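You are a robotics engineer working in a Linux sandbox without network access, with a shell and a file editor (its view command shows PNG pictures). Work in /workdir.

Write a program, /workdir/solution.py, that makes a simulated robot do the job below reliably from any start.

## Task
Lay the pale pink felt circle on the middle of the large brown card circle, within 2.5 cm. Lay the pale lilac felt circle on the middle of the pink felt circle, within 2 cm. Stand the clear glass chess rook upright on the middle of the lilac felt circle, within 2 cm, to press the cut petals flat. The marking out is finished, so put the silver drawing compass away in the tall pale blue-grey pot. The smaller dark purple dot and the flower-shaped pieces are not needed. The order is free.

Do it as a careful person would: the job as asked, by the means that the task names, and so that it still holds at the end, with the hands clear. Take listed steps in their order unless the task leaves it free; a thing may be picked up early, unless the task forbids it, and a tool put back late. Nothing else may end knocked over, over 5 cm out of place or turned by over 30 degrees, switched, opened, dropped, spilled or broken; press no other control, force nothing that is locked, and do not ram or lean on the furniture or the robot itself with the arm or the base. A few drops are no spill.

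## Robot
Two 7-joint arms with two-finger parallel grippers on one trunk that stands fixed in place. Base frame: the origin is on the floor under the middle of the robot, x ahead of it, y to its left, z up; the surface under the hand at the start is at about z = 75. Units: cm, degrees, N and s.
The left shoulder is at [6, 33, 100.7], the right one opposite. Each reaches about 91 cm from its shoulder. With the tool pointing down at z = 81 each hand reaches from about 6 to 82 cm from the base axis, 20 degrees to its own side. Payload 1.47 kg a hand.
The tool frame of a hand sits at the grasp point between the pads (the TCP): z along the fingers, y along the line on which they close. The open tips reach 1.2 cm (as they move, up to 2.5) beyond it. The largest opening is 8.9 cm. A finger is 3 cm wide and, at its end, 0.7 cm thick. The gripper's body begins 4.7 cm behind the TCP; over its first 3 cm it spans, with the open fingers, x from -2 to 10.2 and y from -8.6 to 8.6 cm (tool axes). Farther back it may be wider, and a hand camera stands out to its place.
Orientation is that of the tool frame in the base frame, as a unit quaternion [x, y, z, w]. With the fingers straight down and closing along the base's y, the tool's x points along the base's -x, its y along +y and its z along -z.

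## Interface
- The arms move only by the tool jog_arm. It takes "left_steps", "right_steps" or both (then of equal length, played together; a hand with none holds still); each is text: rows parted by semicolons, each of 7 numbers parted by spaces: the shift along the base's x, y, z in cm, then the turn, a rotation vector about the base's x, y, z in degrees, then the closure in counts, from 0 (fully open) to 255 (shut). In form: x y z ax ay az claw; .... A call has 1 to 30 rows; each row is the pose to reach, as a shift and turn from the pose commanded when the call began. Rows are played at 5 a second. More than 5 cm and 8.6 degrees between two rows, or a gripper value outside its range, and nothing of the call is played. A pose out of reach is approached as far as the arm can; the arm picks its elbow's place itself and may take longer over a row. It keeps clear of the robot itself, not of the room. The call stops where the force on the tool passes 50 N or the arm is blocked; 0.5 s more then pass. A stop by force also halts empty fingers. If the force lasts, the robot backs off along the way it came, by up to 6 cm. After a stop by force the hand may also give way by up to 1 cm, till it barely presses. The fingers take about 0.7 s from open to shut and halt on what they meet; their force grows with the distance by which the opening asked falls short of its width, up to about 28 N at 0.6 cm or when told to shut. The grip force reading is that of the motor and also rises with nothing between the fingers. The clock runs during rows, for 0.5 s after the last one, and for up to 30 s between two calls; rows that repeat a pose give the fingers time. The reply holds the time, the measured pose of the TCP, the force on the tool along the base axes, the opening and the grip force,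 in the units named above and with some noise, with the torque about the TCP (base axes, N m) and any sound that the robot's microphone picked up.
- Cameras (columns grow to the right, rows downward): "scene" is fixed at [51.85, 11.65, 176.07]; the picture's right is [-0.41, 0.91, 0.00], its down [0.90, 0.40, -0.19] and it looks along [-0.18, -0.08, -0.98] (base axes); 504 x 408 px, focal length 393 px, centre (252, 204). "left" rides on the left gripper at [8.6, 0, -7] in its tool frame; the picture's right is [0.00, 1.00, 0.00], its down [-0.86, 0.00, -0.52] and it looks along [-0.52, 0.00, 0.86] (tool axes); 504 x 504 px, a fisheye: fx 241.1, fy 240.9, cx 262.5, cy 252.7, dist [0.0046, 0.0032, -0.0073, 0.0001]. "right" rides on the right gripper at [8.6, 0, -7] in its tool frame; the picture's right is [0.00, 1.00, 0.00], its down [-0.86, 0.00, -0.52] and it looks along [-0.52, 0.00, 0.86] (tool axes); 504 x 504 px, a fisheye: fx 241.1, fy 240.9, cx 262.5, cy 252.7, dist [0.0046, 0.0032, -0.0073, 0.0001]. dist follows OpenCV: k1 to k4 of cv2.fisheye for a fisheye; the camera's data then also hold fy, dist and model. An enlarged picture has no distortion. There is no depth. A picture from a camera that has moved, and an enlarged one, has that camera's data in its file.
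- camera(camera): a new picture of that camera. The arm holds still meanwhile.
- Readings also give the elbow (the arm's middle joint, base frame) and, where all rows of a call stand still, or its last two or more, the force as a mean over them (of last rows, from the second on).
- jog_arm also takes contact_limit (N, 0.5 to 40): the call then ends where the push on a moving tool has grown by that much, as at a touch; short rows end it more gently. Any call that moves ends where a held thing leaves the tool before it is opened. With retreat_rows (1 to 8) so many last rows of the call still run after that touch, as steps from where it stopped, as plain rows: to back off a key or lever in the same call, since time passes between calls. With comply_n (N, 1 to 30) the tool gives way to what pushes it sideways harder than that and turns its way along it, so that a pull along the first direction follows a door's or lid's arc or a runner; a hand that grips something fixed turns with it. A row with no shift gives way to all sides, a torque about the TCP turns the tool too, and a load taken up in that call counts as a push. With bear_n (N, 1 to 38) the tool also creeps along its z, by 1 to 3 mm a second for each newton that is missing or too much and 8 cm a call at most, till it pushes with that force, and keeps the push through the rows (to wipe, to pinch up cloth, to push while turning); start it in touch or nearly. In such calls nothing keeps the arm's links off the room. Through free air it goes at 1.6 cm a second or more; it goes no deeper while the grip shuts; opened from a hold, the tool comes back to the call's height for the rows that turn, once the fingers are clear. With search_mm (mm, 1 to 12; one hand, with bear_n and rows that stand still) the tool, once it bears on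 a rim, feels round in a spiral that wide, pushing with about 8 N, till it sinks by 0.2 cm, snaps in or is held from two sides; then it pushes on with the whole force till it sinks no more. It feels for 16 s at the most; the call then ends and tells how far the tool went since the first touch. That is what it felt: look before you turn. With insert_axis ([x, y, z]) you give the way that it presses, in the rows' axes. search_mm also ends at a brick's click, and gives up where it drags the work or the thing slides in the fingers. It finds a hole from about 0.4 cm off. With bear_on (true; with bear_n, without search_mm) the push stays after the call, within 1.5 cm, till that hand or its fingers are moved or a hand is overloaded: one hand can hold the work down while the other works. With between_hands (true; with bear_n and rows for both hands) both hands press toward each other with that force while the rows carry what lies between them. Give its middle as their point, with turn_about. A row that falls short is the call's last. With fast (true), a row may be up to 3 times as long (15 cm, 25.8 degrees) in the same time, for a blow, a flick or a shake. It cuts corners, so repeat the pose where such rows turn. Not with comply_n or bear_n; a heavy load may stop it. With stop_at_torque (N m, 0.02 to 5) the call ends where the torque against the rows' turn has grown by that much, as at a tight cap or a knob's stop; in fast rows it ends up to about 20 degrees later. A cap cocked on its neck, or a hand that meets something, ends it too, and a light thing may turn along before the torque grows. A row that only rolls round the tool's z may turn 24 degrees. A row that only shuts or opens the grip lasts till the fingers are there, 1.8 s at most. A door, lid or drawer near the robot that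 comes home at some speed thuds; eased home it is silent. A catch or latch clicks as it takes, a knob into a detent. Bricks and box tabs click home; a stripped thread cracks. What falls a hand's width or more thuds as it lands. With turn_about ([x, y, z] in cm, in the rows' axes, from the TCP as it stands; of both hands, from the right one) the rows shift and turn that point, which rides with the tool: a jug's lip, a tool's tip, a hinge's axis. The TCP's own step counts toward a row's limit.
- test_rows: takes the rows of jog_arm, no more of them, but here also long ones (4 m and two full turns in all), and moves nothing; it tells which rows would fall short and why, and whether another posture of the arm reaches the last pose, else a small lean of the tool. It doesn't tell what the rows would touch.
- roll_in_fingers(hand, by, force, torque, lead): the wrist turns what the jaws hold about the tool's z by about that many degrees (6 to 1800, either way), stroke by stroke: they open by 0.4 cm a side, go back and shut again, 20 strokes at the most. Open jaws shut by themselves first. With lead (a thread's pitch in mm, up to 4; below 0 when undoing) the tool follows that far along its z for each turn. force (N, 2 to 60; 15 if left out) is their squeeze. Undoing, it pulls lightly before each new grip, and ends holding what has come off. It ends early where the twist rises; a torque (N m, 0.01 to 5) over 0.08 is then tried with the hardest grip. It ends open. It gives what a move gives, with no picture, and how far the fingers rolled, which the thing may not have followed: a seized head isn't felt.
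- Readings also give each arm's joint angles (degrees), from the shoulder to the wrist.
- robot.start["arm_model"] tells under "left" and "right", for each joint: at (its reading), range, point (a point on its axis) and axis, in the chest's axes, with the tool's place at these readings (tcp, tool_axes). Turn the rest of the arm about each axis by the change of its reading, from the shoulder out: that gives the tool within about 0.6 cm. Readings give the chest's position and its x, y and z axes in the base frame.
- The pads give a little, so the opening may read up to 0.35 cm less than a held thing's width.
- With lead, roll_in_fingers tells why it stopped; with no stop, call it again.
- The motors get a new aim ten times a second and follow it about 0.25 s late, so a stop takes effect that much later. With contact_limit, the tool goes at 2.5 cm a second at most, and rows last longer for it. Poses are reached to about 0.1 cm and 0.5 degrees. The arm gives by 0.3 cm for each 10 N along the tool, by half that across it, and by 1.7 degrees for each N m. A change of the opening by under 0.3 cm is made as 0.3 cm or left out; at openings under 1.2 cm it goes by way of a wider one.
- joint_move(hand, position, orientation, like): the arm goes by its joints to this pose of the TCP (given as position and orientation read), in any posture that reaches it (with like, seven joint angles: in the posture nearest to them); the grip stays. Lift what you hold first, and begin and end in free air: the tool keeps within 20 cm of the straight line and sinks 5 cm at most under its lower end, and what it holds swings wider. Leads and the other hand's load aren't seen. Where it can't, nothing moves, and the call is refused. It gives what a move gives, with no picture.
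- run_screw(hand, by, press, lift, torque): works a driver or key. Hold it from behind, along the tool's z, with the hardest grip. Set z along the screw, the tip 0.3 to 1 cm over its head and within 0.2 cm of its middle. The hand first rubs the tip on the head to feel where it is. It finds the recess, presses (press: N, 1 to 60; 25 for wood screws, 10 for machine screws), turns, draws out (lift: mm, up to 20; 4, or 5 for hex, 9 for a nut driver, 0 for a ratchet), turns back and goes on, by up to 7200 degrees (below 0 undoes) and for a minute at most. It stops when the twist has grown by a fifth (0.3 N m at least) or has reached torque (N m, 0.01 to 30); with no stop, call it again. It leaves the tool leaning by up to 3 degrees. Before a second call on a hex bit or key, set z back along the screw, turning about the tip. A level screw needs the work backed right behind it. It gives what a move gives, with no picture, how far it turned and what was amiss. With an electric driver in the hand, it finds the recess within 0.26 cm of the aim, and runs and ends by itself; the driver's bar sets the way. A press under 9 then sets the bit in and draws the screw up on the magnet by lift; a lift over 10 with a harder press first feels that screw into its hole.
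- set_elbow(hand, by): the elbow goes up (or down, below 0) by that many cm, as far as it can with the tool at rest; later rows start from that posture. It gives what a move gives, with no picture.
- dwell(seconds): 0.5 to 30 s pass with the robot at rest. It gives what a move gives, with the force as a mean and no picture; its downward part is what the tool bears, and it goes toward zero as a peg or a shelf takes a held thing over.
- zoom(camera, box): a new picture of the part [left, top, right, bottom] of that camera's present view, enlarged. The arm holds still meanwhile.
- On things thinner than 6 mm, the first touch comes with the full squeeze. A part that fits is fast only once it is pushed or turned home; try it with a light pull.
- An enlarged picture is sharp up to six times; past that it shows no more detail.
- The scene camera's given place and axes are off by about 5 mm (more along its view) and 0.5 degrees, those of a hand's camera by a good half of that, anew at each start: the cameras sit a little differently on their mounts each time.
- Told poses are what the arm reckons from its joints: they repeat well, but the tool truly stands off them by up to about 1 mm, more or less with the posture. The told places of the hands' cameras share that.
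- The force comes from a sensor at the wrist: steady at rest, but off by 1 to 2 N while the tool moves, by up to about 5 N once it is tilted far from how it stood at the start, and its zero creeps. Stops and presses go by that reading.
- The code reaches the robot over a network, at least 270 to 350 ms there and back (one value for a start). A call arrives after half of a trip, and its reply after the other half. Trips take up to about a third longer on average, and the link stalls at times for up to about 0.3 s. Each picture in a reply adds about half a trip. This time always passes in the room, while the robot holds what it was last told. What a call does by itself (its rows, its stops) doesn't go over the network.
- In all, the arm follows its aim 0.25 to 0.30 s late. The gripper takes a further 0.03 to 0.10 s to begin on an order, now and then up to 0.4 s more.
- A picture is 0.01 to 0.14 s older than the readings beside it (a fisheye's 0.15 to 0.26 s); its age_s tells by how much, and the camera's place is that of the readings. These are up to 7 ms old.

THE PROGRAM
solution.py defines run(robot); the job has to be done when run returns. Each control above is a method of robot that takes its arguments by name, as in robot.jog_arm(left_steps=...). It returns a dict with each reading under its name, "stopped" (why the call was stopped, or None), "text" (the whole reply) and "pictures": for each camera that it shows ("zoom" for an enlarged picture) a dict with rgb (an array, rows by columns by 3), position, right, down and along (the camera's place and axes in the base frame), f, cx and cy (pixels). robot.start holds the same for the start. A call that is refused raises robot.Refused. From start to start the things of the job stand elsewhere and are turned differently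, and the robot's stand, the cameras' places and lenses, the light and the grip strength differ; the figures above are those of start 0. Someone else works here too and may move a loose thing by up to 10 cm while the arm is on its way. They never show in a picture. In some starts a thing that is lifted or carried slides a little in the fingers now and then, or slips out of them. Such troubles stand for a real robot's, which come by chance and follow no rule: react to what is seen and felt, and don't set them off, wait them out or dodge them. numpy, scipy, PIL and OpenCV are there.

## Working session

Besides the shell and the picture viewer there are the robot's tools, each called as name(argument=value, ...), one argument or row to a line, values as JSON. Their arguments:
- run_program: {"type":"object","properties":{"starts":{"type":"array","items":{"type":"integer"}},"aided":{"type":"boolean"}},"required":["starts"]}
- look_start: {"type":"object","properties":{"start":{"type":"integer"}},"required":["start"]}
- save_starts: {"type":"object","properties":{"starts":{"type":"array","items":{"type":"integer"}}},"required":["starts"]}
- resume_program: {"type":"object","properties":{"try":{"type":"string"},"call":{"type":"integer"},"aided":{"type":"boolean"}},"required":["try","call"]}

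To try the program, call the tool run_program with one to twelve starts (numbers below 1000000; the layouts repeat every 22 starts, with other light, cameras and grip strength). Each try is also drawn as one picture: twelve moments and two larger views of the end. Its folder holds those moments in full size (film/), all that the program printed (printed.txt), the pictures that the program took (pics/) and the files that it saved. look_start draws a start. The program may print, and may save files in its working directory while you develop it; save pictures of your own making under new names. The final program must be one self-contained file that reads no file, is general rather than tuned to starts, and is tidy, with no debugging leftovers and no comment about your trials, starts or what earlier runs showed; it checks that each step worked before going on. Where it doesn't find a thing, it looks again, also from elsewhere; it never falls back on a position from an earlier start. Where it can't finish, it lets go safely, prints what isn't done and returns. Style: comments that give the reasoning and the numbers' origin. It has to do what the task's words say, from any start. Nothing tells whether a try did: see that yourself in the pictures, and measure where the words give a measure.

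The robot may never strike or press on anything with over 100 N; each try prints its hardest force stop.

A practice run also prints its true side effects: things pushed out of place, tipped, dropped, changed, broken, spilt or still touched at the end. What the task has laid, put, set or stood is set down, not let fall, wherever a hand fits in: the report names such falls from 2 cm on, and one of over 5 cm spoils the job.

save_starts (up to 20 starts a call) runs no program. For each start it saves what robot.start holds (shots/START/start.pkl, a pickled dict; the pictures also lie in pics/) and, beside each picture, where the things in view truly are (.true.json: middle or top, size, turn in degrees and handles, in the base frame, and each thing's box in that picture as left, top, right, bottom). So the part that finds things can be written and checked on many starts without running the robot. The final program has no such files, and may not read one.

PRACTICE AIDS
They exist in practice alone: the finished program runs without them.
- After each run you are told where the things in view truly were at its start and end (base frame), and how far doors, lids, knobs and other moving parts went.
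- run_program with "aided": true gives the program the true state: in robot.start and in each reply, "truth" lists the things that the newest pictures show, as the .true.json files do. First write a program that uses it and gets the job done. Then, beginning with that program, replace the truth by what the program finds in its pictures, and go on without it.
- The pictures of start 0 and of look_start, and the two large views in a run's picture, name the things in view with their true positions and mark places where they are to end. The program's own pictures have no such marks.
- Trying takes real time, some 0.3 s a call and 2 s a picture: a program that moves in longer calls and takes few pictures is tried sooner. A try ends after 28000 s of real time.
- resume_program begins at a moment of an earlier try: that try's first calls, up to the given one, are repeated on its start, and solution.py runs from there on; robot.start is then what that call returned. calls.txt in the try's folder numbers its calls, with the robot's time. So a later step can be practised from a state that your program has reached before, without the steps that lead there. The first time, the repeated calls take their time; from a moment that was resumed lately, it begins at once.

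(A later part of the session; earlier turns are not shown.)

run_program(
  starts=[5014,5015,5016,5017,5018,5019],
)

```text
start 5014: the program ran to its end; ended at 342 s after 176 calls; force stops 0; side effects: none; picture: runs/042_start5014/film.png
truly, at the start (base frame, cm): pink felt circle middle [40.0, -17.5, 75.1], its own corners [[37.9, -15.4, 75.1], [37.9, -19.6, 75.1], [42.1, -19.6, 75.1], [42.1, -15.4, 75.1]], 100% lying open; large card circle middle [59.0, -16.0, 75.0], its own corners [[53.3, -10.3, 75.0], [53.3, -21.7, 75.0], [64.7, -21.7, 75.0], [64.7, -10.3, 75.0]], 100% lying open; lilac felt circle middle [40.0, -24.5, 75.1], its own corners [[37.9, -22.4, 75.1], [37.9, -26.6, 75.1], [42.1, -26.6, 75.1], [42.1, -22.4, 75.1]], 100% lying open; glass chess rook middle [37.0, 7.0, 77.8], turned -100.0 degrees; drawing compass middle [33.4, -22.7, 75.4], turned 87.0 degrees; pencil pot middle [69.0, 16.0, 79.7], turned -90.0 degrees; compass leg middle [36.9, -21.8, 75.4], turned to 48.1 degrees (shut 8.0, open 90.0); small white felt dot middle [46.5, -18.5, 75.1], its own corners [[45.1, -17.1, 75.1], [45.1, -19.9, 75.1], [47.9, -19.9, 75.1], [47.9, -17.1, 75.1]], 100% lying open; small purple felt dot middle [32.0, -31.0, 75.1], its own corners [[30.6, -29.6, 75.1], [30.6, -32.4, 75.1], [33.4, -32.4, 75.1], [33.4, -29.6, 75.1]], 100% lying open; glue gun switch middle [40.0, -48.0, 87.6], slid to 0.0 (shut 0.0, open 1.2); light felt leaf middle [46.5, -27.0, 75.1], its own corners [[45.2, -24.5, 75.1], [45.8, -28.4, 75.1], [47.8, -29.5, 75.1], [47.2, -25.6, 75.1]], 100% lying open; coral felt flower middle [38.8, -31.8, 75.1], its own corners [[37.1, -29.5, 75.1], [36.0, -32.7, 75.1], [41.6, -32.7, 75.1], [40.5, -29.5, 75.1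]], 100% lying open; cutting mat middle [49.6, 20.6, 75.1], turned -90.0 degrees; lilac felt sheet middle [41.4, 26.4, 75.4], its own corners [[31.8, 37.4, 75.3], [29.7, 15.8, 75.1], [50.6, 13.3, 75.4], [49.8, 39.8, 75.4]], 100% lying open; glue gun trigger middle [40.0, -46.2, 82.1], slid to -0.0 (shut 0.0, open 1.2); pink felt flower middle [33.0, -37.0, 75.1], its own corners [[31.3, -34.7, 75.1], [30.2, -37.9, 75.1], [35.8, -37.9, 75.1], [34.7, -34.7, 75.1]], 100% lying open
truly, at the end (base frame, cm): pink felt circle middle [58.6, -16.5, 75.3], its own corners [[56.4, -14.6, 75.6], [56.6, -18.7, 75.3], [60.8, -18.4, 75.5], [60.6, -14.3, 75.4]], 100% lying open; large card circle middle [58.9, -16.1, 75.0], its own corners [[53.2, -10.4, 75.0], [53.1, -21.9, 75.0], [64.6, -21.9, 75.0], [64.6, -10.4, 75.0]], 100% lying open; lilac felt circle middle [58.5, -16.5, 75.5], its own corners [[56.3, -14.7, 75.8], [56.5, -18.7, 75.5], [60.7, -18.4, 75.8], [60.5, -14.4, 75.7]], 100% lying open; glass chess rook middle [58.6, -16.5, 77.9], turned -102.0 degrees; drawing compass middle [70.9, 17.0, 80.6], turned -61.0 degrees; pencil pot middle [69.0, 16.0, 79.7], turned -90.0 degrees; glue gun switch middle [40.0, -48.0, 87.6], slid to 0.0 (shut 0.0, open 1.2); glue stick middle [40.0, -54.6, 85.7], slid to 0.0 (shut 0.0, open 6.8); cordless glue gun middle [40.0, -45.9, 81.1], turned -90.0 degrees; pink felt flower middle [33.0, -37.0, 75.1], its own corners [[31.3, -34.7, 75.1], [30.2, -37.9, 75.1], [35.8, -37.9, 75.1], [34.7, -34.7, 75.1]], 100% lying open; small purple felt dot middle [32.0, -31.0, 75.1], its own corners [[30.6, -29.6, 75.1], [30.6, -32.4, 75.1], [33.4, -32.4, 75.1], [33.4, -29.6, 75.1]], 100% lying open; pink felt sheet middle [42.2, 37.8, 75.4],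 its own corners [[30.7, 46.0, 75.1], [29.6, 32.8, 75.1], [49.0, 25.4, 75.5], [52.0, 52.1, 75.2]], 100% lying open; coral felt flower middle [38.8, -31.8, 75.1], its own corners [[37.1, -29.5, 75.1], [36.0, -32.7, 75.1], [41.6, -32.7, 75.1], [40.5, -29.5, 75.1]], 100% lying open; lilac felt sheet middle [41.4, 26.4, 75.4], its own corners [[31.8, 37.4, 75.3], [29.7, 15.8, 75.1], [50.6, 13.3, 75.4], [49.8, 39.8, 75.4]], 100% lying open; light felt leaf middle [46.5, -27.0, 75.1], its own corners [[45.2, -24.5, 75.1], [45.8, -28.4, 75.1], [47.8, -29.5, 75.1], [47.2, -25.6, 75.1]], 100% lying open; dark felt leaf middle [51.2, -31.6, 75.1], its own corners [[48.5, -30.2, 75.1], [49.6, -32.3, 75.1], [53.5, -32.8, 75.1], [52.4, -30.7, 75.1]], 100% lying open
truly, parts that move: compass leg turns from 8 (shut) to 90 (open) degrees: 48.1 at the start, 17.2 to 48.1 on the way, 17.2 at the end; glue gun switch slides from 0 (shut) to 12 (open) mm: 0 at the start, 0 to 0 on the way, 0 at the end; glue gun trigger slides from 0 (shut) to 12 (open) mm: -0 at the start, -0 to -0 on the way, -0 at the end; doll leg turns from -12 (shut) to 85 (open) degrees: -0 at the start, -0 to -0 on the way, -0 at the end; glue stick slides from 0 (shut) to 68 (open) mm: 0 at the start, 0 to 0 on the way, 0 at the end
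Done: the stack is built, and the compass is in the pot.

start 5015: the program ran to its end; ended at 328 s after 164 calls; force stops 0; side effects: none; picture: runs/042_start5015/film.png
truly, at the start (base frame, cm): pink felt circle middle [35.0, -22.5, 75.1], its own corners [[32.9, -20.4, 75.1], [32.9, -24.6, 75.1], [37.1, -24.6, 75.1], [37.1, -20.4, 75.1]], 100% lying open; large card circle middle [54.0, -21.0, 75.0], its own corners [[48.3, -15.3, 75.0], [48.3, -26.7, 75.0], [59.7, -26.7, 75.0], [59.7, -15.3, 75.0]], 100% lying open; lilac felt circle middle [35.0, -29.5, 75.1], its own corners [[32.9, -27.4, 75.1], [32.9, -31.6, 75.1], [37.1, -31.6, 75.1], [37.1, -27.4, 75.1]], 100% lying open; glass chess rook middle [39.1, 5.7, 77.8], turned -55.0 degrees; drawing compass middle [26.1, -18.8, 75.4], turned 101.0 degrees; pencil pot middle [64.0, 11.0, 79.7], turned -90.0 degrees; cutting mat middle [44.6, 15.6, 75.1], turned -90.0 degrees; medium card circle middle [50.5, 9.3, 75.3], its own corners [[48.3, 11.5, 75.3], [48.3, 7.2, 75.3], [52.7, 7.2, 75.3], [52.7, 11.5, 75.3]], 100% lying open; short pencil middle [49.5, 19.5, 75.7], turned -78.0 degrees; small white felt dot middle [41.5, -23.5, 75.1], its own corners [[40.1, -22.1, 75.1], [40.1, -24.9, 75.1], [42.9, -24.9, 75.1], [42.9, -22.1, 75.1]], 100% lying open; lilac felt sheet middle [36.4, 21.4, 75.4], its own corners [[26.8, 32.4, 75.3], [24.7, 10.8, 75.1], [45.6, 8.3, 75.4], [44.8, 34.8, 75.4]], 100% lying open; small card circle middle [54.6, 3.9, 75.3], its own corners [[53.2, 5.3, 75.3], [53.2, 2.5, 75.3], [55.9, 2.5, 75.3], [55.9, 5.3, 75.3]], 100% lying open; light felt leaf middle [41.5, -32.1, 75.1], its own corners [[40.2, -29.6, 75.1], [40.8, -33.4, 75.1], [42.8, -34.5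, 75.1], [42.2, -30.6, 75.1]], 100% lying open; compass leg middle [29.3, -17.1, 75.3], turned to 48.1 degrees (shut 8.0, open 90.0); wooden stuffing stick middle [58.5, 0.2, 75.9], turned -108.0 degrees; dark felt leaf middle [46.2, -36.6, 75.1], its own corners [[43.5, -35.2, 75.1], [44.6, -37.3, 75.1], [48.5, -37.8, 75.1], [47.4, -35.7, 75.1]], 100% lying open
truly, at the end (base frame, cm): pink felt circle middle [53.6, -20.6, 75.3], its own corners [[51.3, -18.8, 75.6], [51.6, -22.9, 75.5], [55.8, -22.4, 75.6], [55.5, -18.4, 75.5]], 100% lying open; large card circle middle [53.8, -21.0, 75.0], its own corners [[48.1, -15.2, 75.0], [48.0, -26.6, 75.0], [59.5, -26.7, 75.0], [59.6, -15.3, 75.0]], 100% lying open; lilac felt circle middle [53.5, -20.6, 75.6], its own corners [[51.4, -18.7, 75.9], [51.5, -22.7, 75.6], [55.7, -22.4, 75.8], [55.6, -18.5, 75.7]], 100% lying open; glass chess rook middle [53.7, -20.6, 77.9], turned -54.0 degrees; drawing compass middle [65.9, 12.2, 80.5], turned -61.0 degrees; pencil pot middle [64.0, 11.0, 79.7], turned -90.0 degrees; glue gun switch middle [35.0, -53.0, 87.6], slid to 0.0 (shut 0.0, open 1.2); cordless glue gun middle [35.0, -50.9, 81.1], turned -90.0 degrees; glue stick middle [35.0, -59.6, 85.7], slid to 0.0 (shut 0.0, open 6.8); coral felt flower middle [33.8, -36.8, 75.1], its own corners [[32.1, -34.5, 75.1], [31.0, -37.7, 75.1], [36.6, -37.7, 75.1], [35.5, -34.5, 75.1]], 100% lying open; pink felt flower middle [28.0, -42.0, 75.1], its own corners [[26.3, -39.7, 75.1], [25.2, -42.9, 75.1], [30.7, -42.9, 75.1], [29.7, -39.7, 75.1]], 100% lying open; small purple felt dot middle [27.0, -36.0, 75.1], its own corners [[25.6, -34.6, 75.1], [25.6, -37.4, 75.1], [28.4, -37.4, 75.1], [28.4, -34.6, 75.1]], 100% lying open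; pink felt sheet middle [37.2, 32.8, 75.4], its own corners [[25.8, 41.0, 75.1], [24.6, 27.8, 75.1], [44.0, 20.4, 75.5], [47.0, 47.1, 75.2]], 100% lying open; light felt leaf middle [41.5, -32.1, 75.1], its own corners [[40.2, -29.6, 75.1], [40.8, -33.4, 75.1], [42.8, -34.5, 75.1], [42.2, -30.6, 75.1]], 100% lying open; dark felt leaf middle [46.2, -36.6, 75.1], its own corners [[43.5, -35.2, 75.1], [44.6, -37.3, 75.1], [48.5, -37.8, 75.1], [47.4, -35.7, 75.1]], 100% lying open; blue felt offcut middle [42.1, 51.1, 75.1], its own corners [[32.7, 46.6, 75.1], [30.5, 41.8, 75.1], [48.6, 43.7, 75.1], [49.7, 69.1, 75.1]], 100% lying open
truly, parts that move: compass leg turns from 8 (shut) to 90 (open) degrees: 48.1 at the start, 17.2 to 48.1 on the way, 17.2 at the end; glue gun switch slides from 0 (shut) to 12 (open) mm: 0 at the start, 0 to 0 on the way, 0 at the end; doll leg turns from -12 (shut) to 85 (open) degrees: -0 at the start, -0 to -0 on the way, -0 at the end; doll ear turns from -60 (shut) to 60 (open) degrees: 0.1 at the start, 0.1 to 0.1 on the way, 0.1 at the end; glue stick slides from 0 (shut) to 68 (open) mm: 0 at the start, 0 to 0 on the way, 0 at the end; glue gun trigger slides from 0 (shut) to 12 (open) mm: -0 at the start, -0 to -0 on the way, -0 at the end
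Done: the stack is built, and the compass is in the pot.

start 5016: the program ran to its end; ended at 350 s after 186 calls; force stops 0; side effects: none; picture: runs/042_start5016/film.png
truly, at the start (base frame, cm): pink felt circle middle [35.0, -12.5, 75.1], its own corners [[32.9, -10.4, 75.1], [32.9, -14.6, 75.1], [37.1, -14.6, 75.1], [37.1, -10.4, 75.1]], 100% lying open; large card circle middle [54.0, -11.0, 75.0], its own corners [[48.3, -5.3, 75.0], [48.3, -16.7, 75.0], [59.7, -16.7, 75.0], [59.7, -5.3, 75.0]], 100% lying open; lilac felt circle middle [35.0, -19.5, 75.1], its own corners [[32.9, -17.4, 75.1], [32.9, -21.6, 75.1], [37.1, -21.6, 75.1], [37.1, -17.4, 75.1]], 100% lying open; glass chess rook middle [31.6, 9.1, 77.8], turned -78.0 degrees; drawing compass middle [29.3, -6.6, 75.4], turned 3.0 degrees; pencil pot middle [57.9, 21.5, 79.8], turned 170.0 degrees; cutting mat middle [44.6, 25.6, 75.1], turned -90.0 degrees; medium card circle middle [50.5, 19.3, 75.3], its own corners [[48.3, 21.5, 75.3], [48.3, 17.2, 75.3], [52.7, 17.2, 75.3], [52.7, 21.5, 75.3]], 100% lying open; short pencil middle [49.5, 29.5, 75.7], turned -78.0 degrees; lilac felt sheet middle [36.4, 31.4, 75.4], its own corners [[26.8, 42.4, 75.3], [24.7, 20.8, 75.1], [45.6, 18.3, 75.4], [44.8, 44.8, 75.4]], 100% lying open; small card circle middle [54.6, 13.9, 75.3], its own corners [[53.2, 15.3, 75.3], [53.2, 12.5, 75.3], [55.9, 12.5, 75.3], [55.9, 15.3, 75.3]], 100% lying open; wooden stuffing stick middle [58.5, 10.2, 75.9], turned -108.0 degrees; small white felt dot middle [41.5, -13.5, 75.1], its own corners [[40.1, -12.1, 75.1], [40.1, -14.9, 75.1], [42.9, -14.9, 75.1], [42.9, -12.1, 75.1]], 100% lying open; compass leg middle [30.6, -10.0, 75.3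], turned to 48.1 degrees (shut 8.0, open 90.0); purple felt offcut middle [55.6, 37.2, 75.4], its own corners [[52.3, 47.8, 75.4], [50.4, 27.1, 75.4], [62.5, 23.7, 75.4], [55.2, 50.3, 75.3]], 100% lying open; pink felt sheet middle [37.2, 42.8, 75.4], its own corners [[25.8, 51.0, 75.1], [24.6, 37.8, 75.1], [44.0, 30.4, 75.5], [47.0, 57.1, 75.2]], 100% lying open
truly, at the end (base frame, cm): pink felt circle middle [53.5, -11.5, 75.3], its own corners [[51.4, -9.5, 75.7], [51.4, -13.6, 75.2], [55.6, -13.5, 75.3], [55.6, -9.4, 75.3]], 100% lying open; large card circle middle [53.8, -11.0, 75.0], its own corners [[48.0, -5.3, 75.0], [48.1, -16.8, 75.0], [59.5, -16.7, 75.0], [59.4, -5.2, 75.0]], 100% lying open; lilac felt circle middle [53.2, -11.9, 75.5], its own corners [[51.2, -9.8, 75.8], [51.1, -13.9, 75.5], [55.3, -14.0, 75.6], [55.4, -9.9, 75.6]], 100% lying open; glass chess rook middle [53.3, -12.1, 77.8], turned -73.0 degrees; drawing compass middle [59.3, 22.2, 80.7], turned -50.0 degrees; pencil pot middle [57.9, 21.5, 79.8], turned 170.0 degrees; glue gun switch middle [35.0, -43.0, 87.6], slid to 0.0 (shut 0.0, open 1.2); glue stick middle [35.0, -49.6, 85.7], slid to 0.0 (shut 0.0, open 6.8); cordless glue gun middle [35.0, -40.9, 81.1], turned -90.0 degrees; pink felt sheet middle [37.2, 42.8, 75.4], its own corners [[25.8, 51.0, 75.1], [24.6, 37.8, 75.1], [44.0, 30.4, 75.5], [47.0, 57.1, 75.2]], 100% lying open; work light switch middle [35.6, -71.4, 98.4], turned to 14.0 degrees (shut -14.0, open 14.0); pink felt flower middle [28.0, -32.0, 75.1], its own corners [[26.3, -29.7, 75.1], [25.2, -32.9, 75.1], [30.8, -32.9, 75.1], [29.7, -29.7, 75.1]], 100% lying open; lilac felt sheet middle [36.4, 31.4, 75.4], its own corners [[26.8, 42.4, 75.3], [24.7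, 20.8, 75.1], [45.6, 18.3, 75.4], [44.8, 44.8, 75.4]], 100% lying open; coral felt flower middle [33.8, -26.8, 75.1], its own corners [[32.1, -24.5, 75.1], [31.0, -27.7, 75.1], [36.6, -27.7, 75.1], [35.5, -24.5, 75.1]], 100% lying open; small purple felt dot middle [27.0, -26.0, 75.1], its own corners [[25.6, -24.6, 75.1], [25.6, -27.4, 75.1], [28.4, -27.4, 75.1], [28.4, -24.6, 75.1]], 100% lying open; cutting mat middle [44.6, 25.6, 75.1], turned -90.0 degrees
truly, parts that move: compass leg turns from 8 (shut) to 90 (open) degrees: 48.1 at the start, 14.1 to 48.1 on the way, 14.1 at the end; doll leg turns from -12 (shut) to 85 (open) degrees: -0 at the start, -0 to -0 on the way, -0 at the end; glue gun switch slides from 0 (shut) to 12 (open) mm: 0 at the start, 0 to 0 on the way, 0 at the end; glue gun trigger slides from 0 (shut) to 12 (open) mm: -0 at the start, -0 to -0 on the way, -0 at the end; glue stick slides from 0 (shut) to 68 (open) mm: 0 at the start, 0 to 0 on the way, 0 at the end; work light switch turns from -14 (shut) to 14 (open) degrees: 14 at the start, 14 to 14 on the way, 14 at the end
Done: the stack is built, and the compass is in the pot.

start 5017: the program ran to its end; ended at 339 s after 173 calls; force stops 0; side effects: none; picture: runs/042_start5017/film.png
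truly, at the start (base frame, cm): pink felt circle middle [40.0, -12.5, 75.1], its own corners [[37.9, -10.4, 75.1], [37.9, -14.6, 75.1], [42.1, -14.6, 75.1], [42.1, -10.4, 75.1]], 100% lying open; large card circle middle [59.0, -11.0, 75.0], its own corners [[53.3, -5.3, 75.0], [53.3, -16.7, 75.0], [64.7, -16.7, 75.0], [64.7, -5.3, 75.0]], 100% lying open; lilac felt circle middle [40.0, -19.5, 75.1], its own corners [[37.9, -17.4, 75.1], [37.9, -21.6, 75.1], [42.1, -21.6, 75.1], [42.1, -17.4, 75.1]], 100% lying open; glass chess rook middle [40.9, 16.0, 77.8], turned -82.0 degrees; drawing compass middle [41.0, -5.1, 75.4], turned -39.0 degrees; pencil pot middle [69.0, 21.0, 79.7], turned -90.0 degrees; lilac felt sheet middle [41.4, 31.4, 75.4], its own corners [[31.8, 42.4, 75.3], [29.7, 20.8, 75.1], [50.6, 18.3, 75.4], [49.8, 44.8, 75.4]], 100% lying open; cutting mat middle [49.6, 25.6, 75.1], turned -90.0 degrees; short pencil middle [54.5, 29.5, 75.7], turned -78.0 degrees; medium card circle middle [55.5, 19.3, 75.3], its own corners [[53.3, 21.5, 75.3], [53.3, 17.2, 75.3], [57.7, 17.2, 75.3], [57.7, 21.5, 75.3]], 100% lying open; pink felt sheet middle [42.2, 42.8, 75.4], its own corners [[30.8, 51.0, 75.1], [29.6, 37.8, 75.1], [49.0, 30.4, 75.5], [52.0, 57.1, 75.2]], 100% lying open; glue gun switch middle [40.0, -43.0, 87.6], slid to 0.0 (shut 0.0, open 1.2); compass leg middle [39.6, -8.5, 75.3], turned to 48.1 degrees (shut 8.0, open 90.0); small white felt dot middle [46.5, -13.5, 75.1], its own corners [[45.1, -12.1, 75.1], [45.1, -14.9, 75.1], [47.9, -14.9, 75.1], [47.9, -12.1, 75.1]], 100% lying open; small purple felt dot middle [32.0, -26.0, 75.1], its own corners [[30.6, -24.6, 75.1], [30.6, -27.4, 75.1], [33.4, -27.4, 75.1], [33.4, -24.6, 75.1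]], 100% lying open; coral felt flower middle [38.8, -26.8, 75.1], its own corners [[37.1, -24.5, 75.1], [36.0, -27.7, 75.1], [41.6, -27.7, 75.1], [40.5, -24.5, 75.1]], 100% lying open
truly, at the end (base frame, cm): pink felt circle middle [58.6, -11.6, 75.3], its own corners [[56.2, -9.9, 75.5], [56.8, -14.0, 75.4], [61.0, -13.3, 75.6], [60.4, -9.2, 75.2]], 100% lying open; large card circle middle [58.9, -11.2, 75.0], its own corners [[53.2, -5.5, 75.0], [53.1, -16.9, 75.0], [64.6, -17.0, 75.0], [64.6, -5.5, 75.0]], 100% lying open; lilac felt circle middle [58.5, -11.6, 75.5], its own corners [[56.3, -9.7, 75.7], [56.5, -13.8, 75.7], [60.7, -13.5, 75.9], [60.5, -9.4, 75.4]], 100% lying open; glass chess rook middle [58.5, -11.4, 77.9], turned -77.0 degrees; drawing compass middle [71.2, 21.5, 80.6], turned -71.0 degrees; pencil pot middle [69.0, 21.0, 79.7], turned -90.0 degrees; glue gun switch middle [40.0, -43.0, 87.6], slid to 0.0 (shut 0.0, open 1.2); glue stick middle [40.0, -49.6, 85.7], slid to 0.0 (shut 0.0, open 6.8); cordless glue gun middle [40.0, -40.9, 81.1], turned -90.0 degrees; pink felt flower middle [33.0, -32.0, 75.1], its own corners [[31.3, -29.7, 75.1], [30.2, -32.9, 75.1], [35.8, -32.9, 75.1], [34.7, -29.7, 75.1]], 100% lying open; pink felt sheet middle [42.2, 42.8, 75.4], its own corners [[30.8, 51.0, 75.1], [29.6, 37.8, 75.1], [49.0, 30.4, 75.5], [52.0, 57.1, 75.2]], 100% lying open; lilac felt sheet middle [41.4, 31.4, 75.4], its own corners [[31.8, 42.4, 75.3], [29.7, 20.8, 75.1], [50.6, 18.3, 75.4], [49.8, 44.8, 75.4]], 100% lying open; small purple felt dot middle [32.0, -26.0, 75.1], its own corners [[30.6, -24.6, 75.1], [30.6, -27.4, 75.1], [33.4, -27.4, 75.1], [33.4, -24.6, 75.1]], 100% lying open; coral felt flower middle [38.8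, -26.8, 75.1], its own corners [[37.1, -24.5, 75.1], [36.0, -27.7, 75.1], [41.6, -27.7, 75.1], [40.5, -24.5, 75.1]], 100% lying open; cutting mat middle [49.6, 25.6, 75.1], turned -90.0 degrees; light felt leaf middle [46.5, -22.1, 75.1], its own corners [[45.2, -19.6, 75.1], [45.8, -23.4, 75.1], [47.8, -24.5, 75.1], [47.2, -20.6, 75.1]], 100% lying open
truly, parts that move: glue gun switch slides from 0 (shut) to 12 (open) mm: 0 at the start, 0 to 0 on the way, 0 at the end; compass leg turns from 8 (shut) to 90 (open) degrees: 48.1 at the start, 17.3 to 48.1 on the way, 17.3 at the end; glue stick slides from 0 (shut) to 68 (open) mm: 0 at the start, 0 to 0 on the way, 0 at the end; glue gun trigger slides from 0 (shut) to 12 (open) mm: -0 at the start, -0 to -0 on the way, -0 at the end; work light switch turns from -14 (shut) to 14 (open) degrees: 14 at the start, 14 to 14 on the way, 14 at the end
Done: the stack is built, and the compass is in the pot.

start 5018: the program ran to its end; ended at 385 s after 209 calls; force stops 0; side effects: none; picture: runs/042_start5018/film.png
truly, at the start (base frame, cm): pink felt circle middle [30.0, -7.5, 75.1], its own corners [[27.9, -5.4, 75.1], [27.9, -9.6, 75.1], [32.1, -9.6, 75.1], [32.1, -5.4, 75.1]], 100% lying open; large card circle middle [49.0, -6.0, 75.0], its own corners [[43.3, -0.3, 75.0], [43.3, -11.7, 75.0], [54.7, -11.7, 75.0], [54.7, -0.3, 75.0]], 100% lying open; lilac felt circle middle [30.0, -14.5, 75.1], its own corners [[27.9, -12.4, 75.1], [27.9, -16.6, 75.1], [32.1, -16.6, 75.1], [32.1, -12.4, 75.1]], 100% lying open; glass chess rook middle [31.0, 10.5, 77.8], turned -45.0 degrees; drawing compass middle [22.0, 0.5, 75.4], turned 72.0 degrees; pencil pot middle [59.0, 26.0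, 79.7], turned -90.0 degrees; small white felt dot middle [36.5, -8.5, 75.1], its own corners [[35.1, -7.1, 75.1], [35.1, -9.9, 75.1], [37.9, -9.9, 75.1], [37.9, -7.1, 75.1]], 100% lying open; light felt leaf middle [36.5, -17.1, 75.1], its own corners [[35.2, -14.5, 75.1], [35.8, -18.4, 75.1], [37.8, -19.5, 75.1], [37.2, -15.6, 75.1]], 100% lying open; compass leg middle [25.7, 0.4, 75.3], turned to 48.1 degrees (shut 8.0, open 90.0); dark felt leaf middle [41.2, -21.6, 75.1], its own corners [[38.5, -20.2, 75.1], [39.6, -22.3, 75.1], [43.5, -22.8, 75.1], [42.4, -20.7, 75.1]], 100% lying open; glue gun switch middle [30.0, -38.0, 87.6], slid to 0.0 (shut 0.0, open 1.2); coral felt flower middle [28.8, -21.8, 75.1], its own corners [[27.1, -19.5, 75.1], [26.0, -22.7, 75.1], [31.6, -22.7, 75.1], [30.5, -19.5, 75.1]], 100% lying open; cutting mat middle [39.6, 30.6, 75.1], turned -90.0 degrees; medium card circle middle [45.5, 24.3, 75.3], its own corners [[43.3, 26.5, 75.3], [43.3, 22.2, 75.3], [47.7, 22.2, 75.3], [47.7, 26.5, 75.3]], 100% lying open; lilac felt sheet middle [31.4, 36.4, 75.4], its own corners [[21.8, 47.4, 75.3], [19.7, 25.8, 75.1], [40.6, 23.3, 75.4], [39.8, 49.8, 75.4]], 100% lying open; small card circle middle [49.6, 18.9, 75.3], its own corners [[48.2, 20.3, 75.3], [48.2, 17.5, 75.3], [50.9, 17.5, 75.3], [51.0, 20.3, 75.3]], 100% lying open
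truly, at the end (base frame, cm): pink felt circle middle [48.6, -6.5, 75.3], its own corners [[46.4, -4.5, 75.5], [46.6, -8.7, 75.2], [50.8, -8.4, 75.5], [50.6, -4.3, 75.3]], 100% lying open; large card circle middle [48.9, -6.1, 75.0], its own corners [[43.2, -0.4, 75.0], [43.2, -11.8, 75.0], [54.6, -11.9, 75.0], [54.7, -0.4, 75.0]], 100% lying open; lilac felt circle middle [48.3, -6.4, 75.4], its own corners [[46.1, -4.4, 75.7], [46.2, -8.5, 75.4], [50.4, -8.5, 75.6], [50.4, -4.3, 75.5]], 100% lying open; glass chess rook middle [48.5, -6.5, 77.9], turned -43.0 degrees; drawing compass middle [60.5, 27.5, 80.6], turned -41.0 degrees; pencil pot middle [59.0, 26.0, 79.7], turned -90.0 degrees; glue gun switch middle [30.0, -38.0, 87.6], slid to 0.0 (shut 0.0, open 1.2); glue stick middle [30.0, -44.6, 85.7], slid to 0.0 (shut 0.0, open 6.8); cordless glue gun middle [30.0, -35.9, 81.1], turned -90.0 degrees; work light switch middle [30.6, -66.4, 98.4], turned to 14.0 degrees (shut -14.0, open 14.0); lilac felt sheet middle [31.4, 36.4, 75.4], its own corners [[21.8, 47.4, 75.3], [19.7, 25.8, 75.1], [40.6, 23.3, 75.4], [39.8, 49.8, 75.4]], 100% lying open; pink felt sheet middle [32.2, 47.8, 75.4], its own corners [[20.8, 56.0, 75.1], [19.6, 42.8, 75.1], [39.0, 35.4, 75.5], [42.0, 62.1, 75.2]], 100% lying open; cutting mat middle [39.6, 30.6, 75.1], turned -90.0 degrees; short pencil middle [44.5, 34.5, 75.7], turned -78.0 degrees; chalk pencil middle [43.0, -48.0, 75.4], turned -76.0 degrees; marking pencil middle [47.0, -47.0, 75.4], turned -70.0 degrees
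truly, parts that move: compass leg turns from 8 (shut) to 90 (open) degrees: 48.1 at the start, 17.2 to 48.1 on the way, 17.2 at the end; glue gun switch slides from 0 (shut) to 12 (open) mm: 0 at the start, 0 to 0 on the way, 0 at the end; doll leg turns from -12 (shut) to 85 (open) degrees: -0 at the start, -0 to -0 on the way, -0 at the end; glue stick slides from 0 (shut) to 68 (open) mm: 0 at the start, 0 to 0 on the way, 0 at the end; glue gun trigger slides from 0 (shut) to 12 (open) mm: -0 at the start, -0 to -0 on the way, -0 at the end; needle bar slides from 0 (shut) to 28 (open) mm: 0 at the start, 0 to 0 on the way, 0 at the end; work light switch turns from -14 (shut) to 14 (open) degrees: 14 at the start, 14 to 14 on the way, 14 at the end
Trouble: the fingers stand 0.00 cm apart: no proper hold on the pink
Done: the stack is built, and the compass is in the pot.

start 5019: the program ran to its end; ended at 332 s after 179 calls; force stops 0; side effects: none; picture: runs/042_start5019/film.png
truly, at the start (base frame, cm): pink felt circle middle [40.0, -7.5, 75.1], its own corners [[37.9, -5.4, 75.1], [37.9, -9.6, 75.1], [42.1, -9.6, 75.1], [42.1, -5.4, 75.1]], 100% lying open; large card circle middle [59.0, -6.0, 75.0], its own corners [[53.3, -0.3, 75.0], [53.3, -11.7, 75.0], [64.7, -11.7, 75.0], [64.7, -0.3, 75.0]], 100% lying open; lilac felt circle middle [40.0, -14.5, 75.1], its own corners [[37.9, -12.4, 75.1], [37.9, -16.6, 75.1], [42.1, -16.6, 75.1], [42.1, -12.4, 75.1]], 100% lying open; glass chess rook middle [40.5, 12.1, 77.8], turned 172.0 degrees; drawing compass middle [42.4, 2.0, 75.4], turned -96.0 degrees; pencil pot middle [69.0, 26.0, 79.7], turned -90.0 degrees; glue gun switch middle [40.0, -38.0, 87.6], slid to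 0.0 (shut 0.0, open 1.2); small white felt dot middle [46.5, -8.5, 75.1], its own corners [[45.1, -7.1, 75.1], [45.1, -9.9, 75.1], [47.9, -9.9, 75.1], [47.9, -7.1, 75.1]], 100% lying open; compass leg middle [38.8, 1.3, 75.3], turned to 48.1 degrees (shut 8.0, open 90.0); light felt leaf middle [46.5, -17.0, 75.1], its own corners [[45.2, -14.5, 75.1], [45.8, -18.4, 75.1], [47.8, -19.5, 75.1], [47.2, -15.6, 75.1]], 100% lying open; coral felt flower middle [38.8, -21.8, 75.1], its own corners [[37.1, -19.5, 75.1], [36.0, -22.7, 75.1], [41.6, -22.7, 75.1], [40.5, -19.5, 75.1]], 100% lying open; small purple felt dot middle [32.0, -21.0, 75.1], its own corners [[30.6, -19.6, 75.1], [30.6, -22.4, 75.1], [33.4, -22.4, 75.1], [33.4, -19.6, 75.1]], 100% lying open; glue gun trigger middle [40.0, -36.2, 82.1], slid to -0.0 (shut 0.0, open 1.2); dark felt leaf middle [51.2, -21.6, 75.1], its own corners [[48.5, -20.2, 75.1], [49.6, -22.3, 75.1], [53.5, -22.8, 75.1], [52.4, -20.7, 75.1]], 100% lying open; pink felt flower middle [33.0, -27.0, 75.1], its own corners [[31.3, -24.7, 75.1], [30.2, -27.9, 75.1], [35.8, -27.9, 75.1], [34.7, -24.7, 75.1]], 100% lying open; lilac felt sheet middle [41.4, 36.4, 75.4], its own corners [[31.8, 47.4, 75.3], [29.7, 25.8, 75.1], [50.6, 23.3, 75.4], [49.8, 49.8, 75.4]], 100% lying open
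truly, at the end (base frame, cm): pink felt circle middle [58.7, -6.0, 75.3], its own corners [[56.6, -3.9, 75.4], [56.5, -8.0, 75.3], [60.7, -8.1, 75.7], [60.9, -4.0, 75.2]], 100% lying open; large card circle middle [58.8, -6.0, 75.0], its own corners [[53.1, -0.3, 75.0], [53.1, -11.7, 75.0], [64.6, -11.7, 75.0], [64.5, -0.2, 75.0]], 100% lying open; lilac felt circle middle [58.8, -5.8, 75.4], its own corners [[56.7, -3.7, 75.6], [56.7, -7.9, 75.5], [60.9, -7.8, 75.8], [60.9, -3.7, 75.4]], 100% lying open; glass chess rook middle [58.8, -5.4, 77.9], turned 175.0 degrees; drawing compass middle [70.1, 28.0, 80.6], turned -38.0 degrees; pencil pot middle [69.0, 26.0, 79.7], turned -90.0 degrees; glue gun switch middle [40.0, -38.0, 87.6], slid to 0.0 (shut 0.0, open 1.2); glue stick middle [40.0, -44.6, 85.7], slid to 0.0 (shut 0.0, open 6.8); cordless glue gun middle [40.0, -35.9, 81.1], turned -90.0 degrees; work light switch middle [40.6, -66.4, 98.4], turned to 14.0 degrees (shut -14.0, open 14.0); lilac felt sheet middle [41.4, 36.4, 75.4], its own corners [[31.8, 47.4, 75.3], [29.7, 25.8, 75.1], [50.6, 23.3, 75.4], [49.8, 49.8, 75.4]], 100% lying open; pink felt sheet middle [42.2, 47.8, 75.4], its own corners [[30.7, 56.0, 75.1], [29.6, 42.8, 75.1], [49.0, 35.4, 75.5], [52.0, 62.1, 75.2]], 100% lying open; pink felt flower middle [33.0, -27.0, 75.1], its own corners [[31.3, -24.7, 75.1], [30.2, -27.9, 75.1], [35.8, -27.9, 75.1], [34.7, -24.7, 75.1]], 100% lying open; small purple felt dot middle [32.0, -21.0, 75.1], its own corners [[30.6, -19.6, 75.1], [30.6, -22.4, 75.1], [33.4, -22.4, 75.1], [33.4, -19.6, 75.1]], 100% lying open; coral felt flower middle [38.8, -21.8, 75.1], its own corners [[37.1, -19.5, 75.1], [36.0, -22.7, 75.1], [41.6, -22.7, 75.1], [40.5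, -19.5, 75.1]], 100% lying open; cutting mat middle [49.6, 30.6, 75.1], turned -90.0 degrees
truly, parts that move: glue gun switch slides from 0 (shut) to 12 (open) mm: 0 at the start, 0 to 0 on the way, 0 at the end; compass leg turns from 8 (shut) to 90 (open) degrees: 48.1 at the start, 19 to 48.1 on the way, 19 at the end; glue gun trigger slides from 0 (shut) to 12 (open) mm: -0 at the start, -0 to -0 on the way, -0 at the end; glue stick slides from 0 (shut) to 68 (open) mm: 0 at the start, 0 to 0 on the way, 0 at the end; needle bar slides from 0 (shut) to 28 (open) mm: 0 at the start, 0 to 0 on the way, 0 at the end; work light switch turns from -14 (shut) to 14 (open) degrees: 14 at the start, 14 to 14 on the way, 14 at the end
Done: the stack is built, and the compass is in the pot.
```

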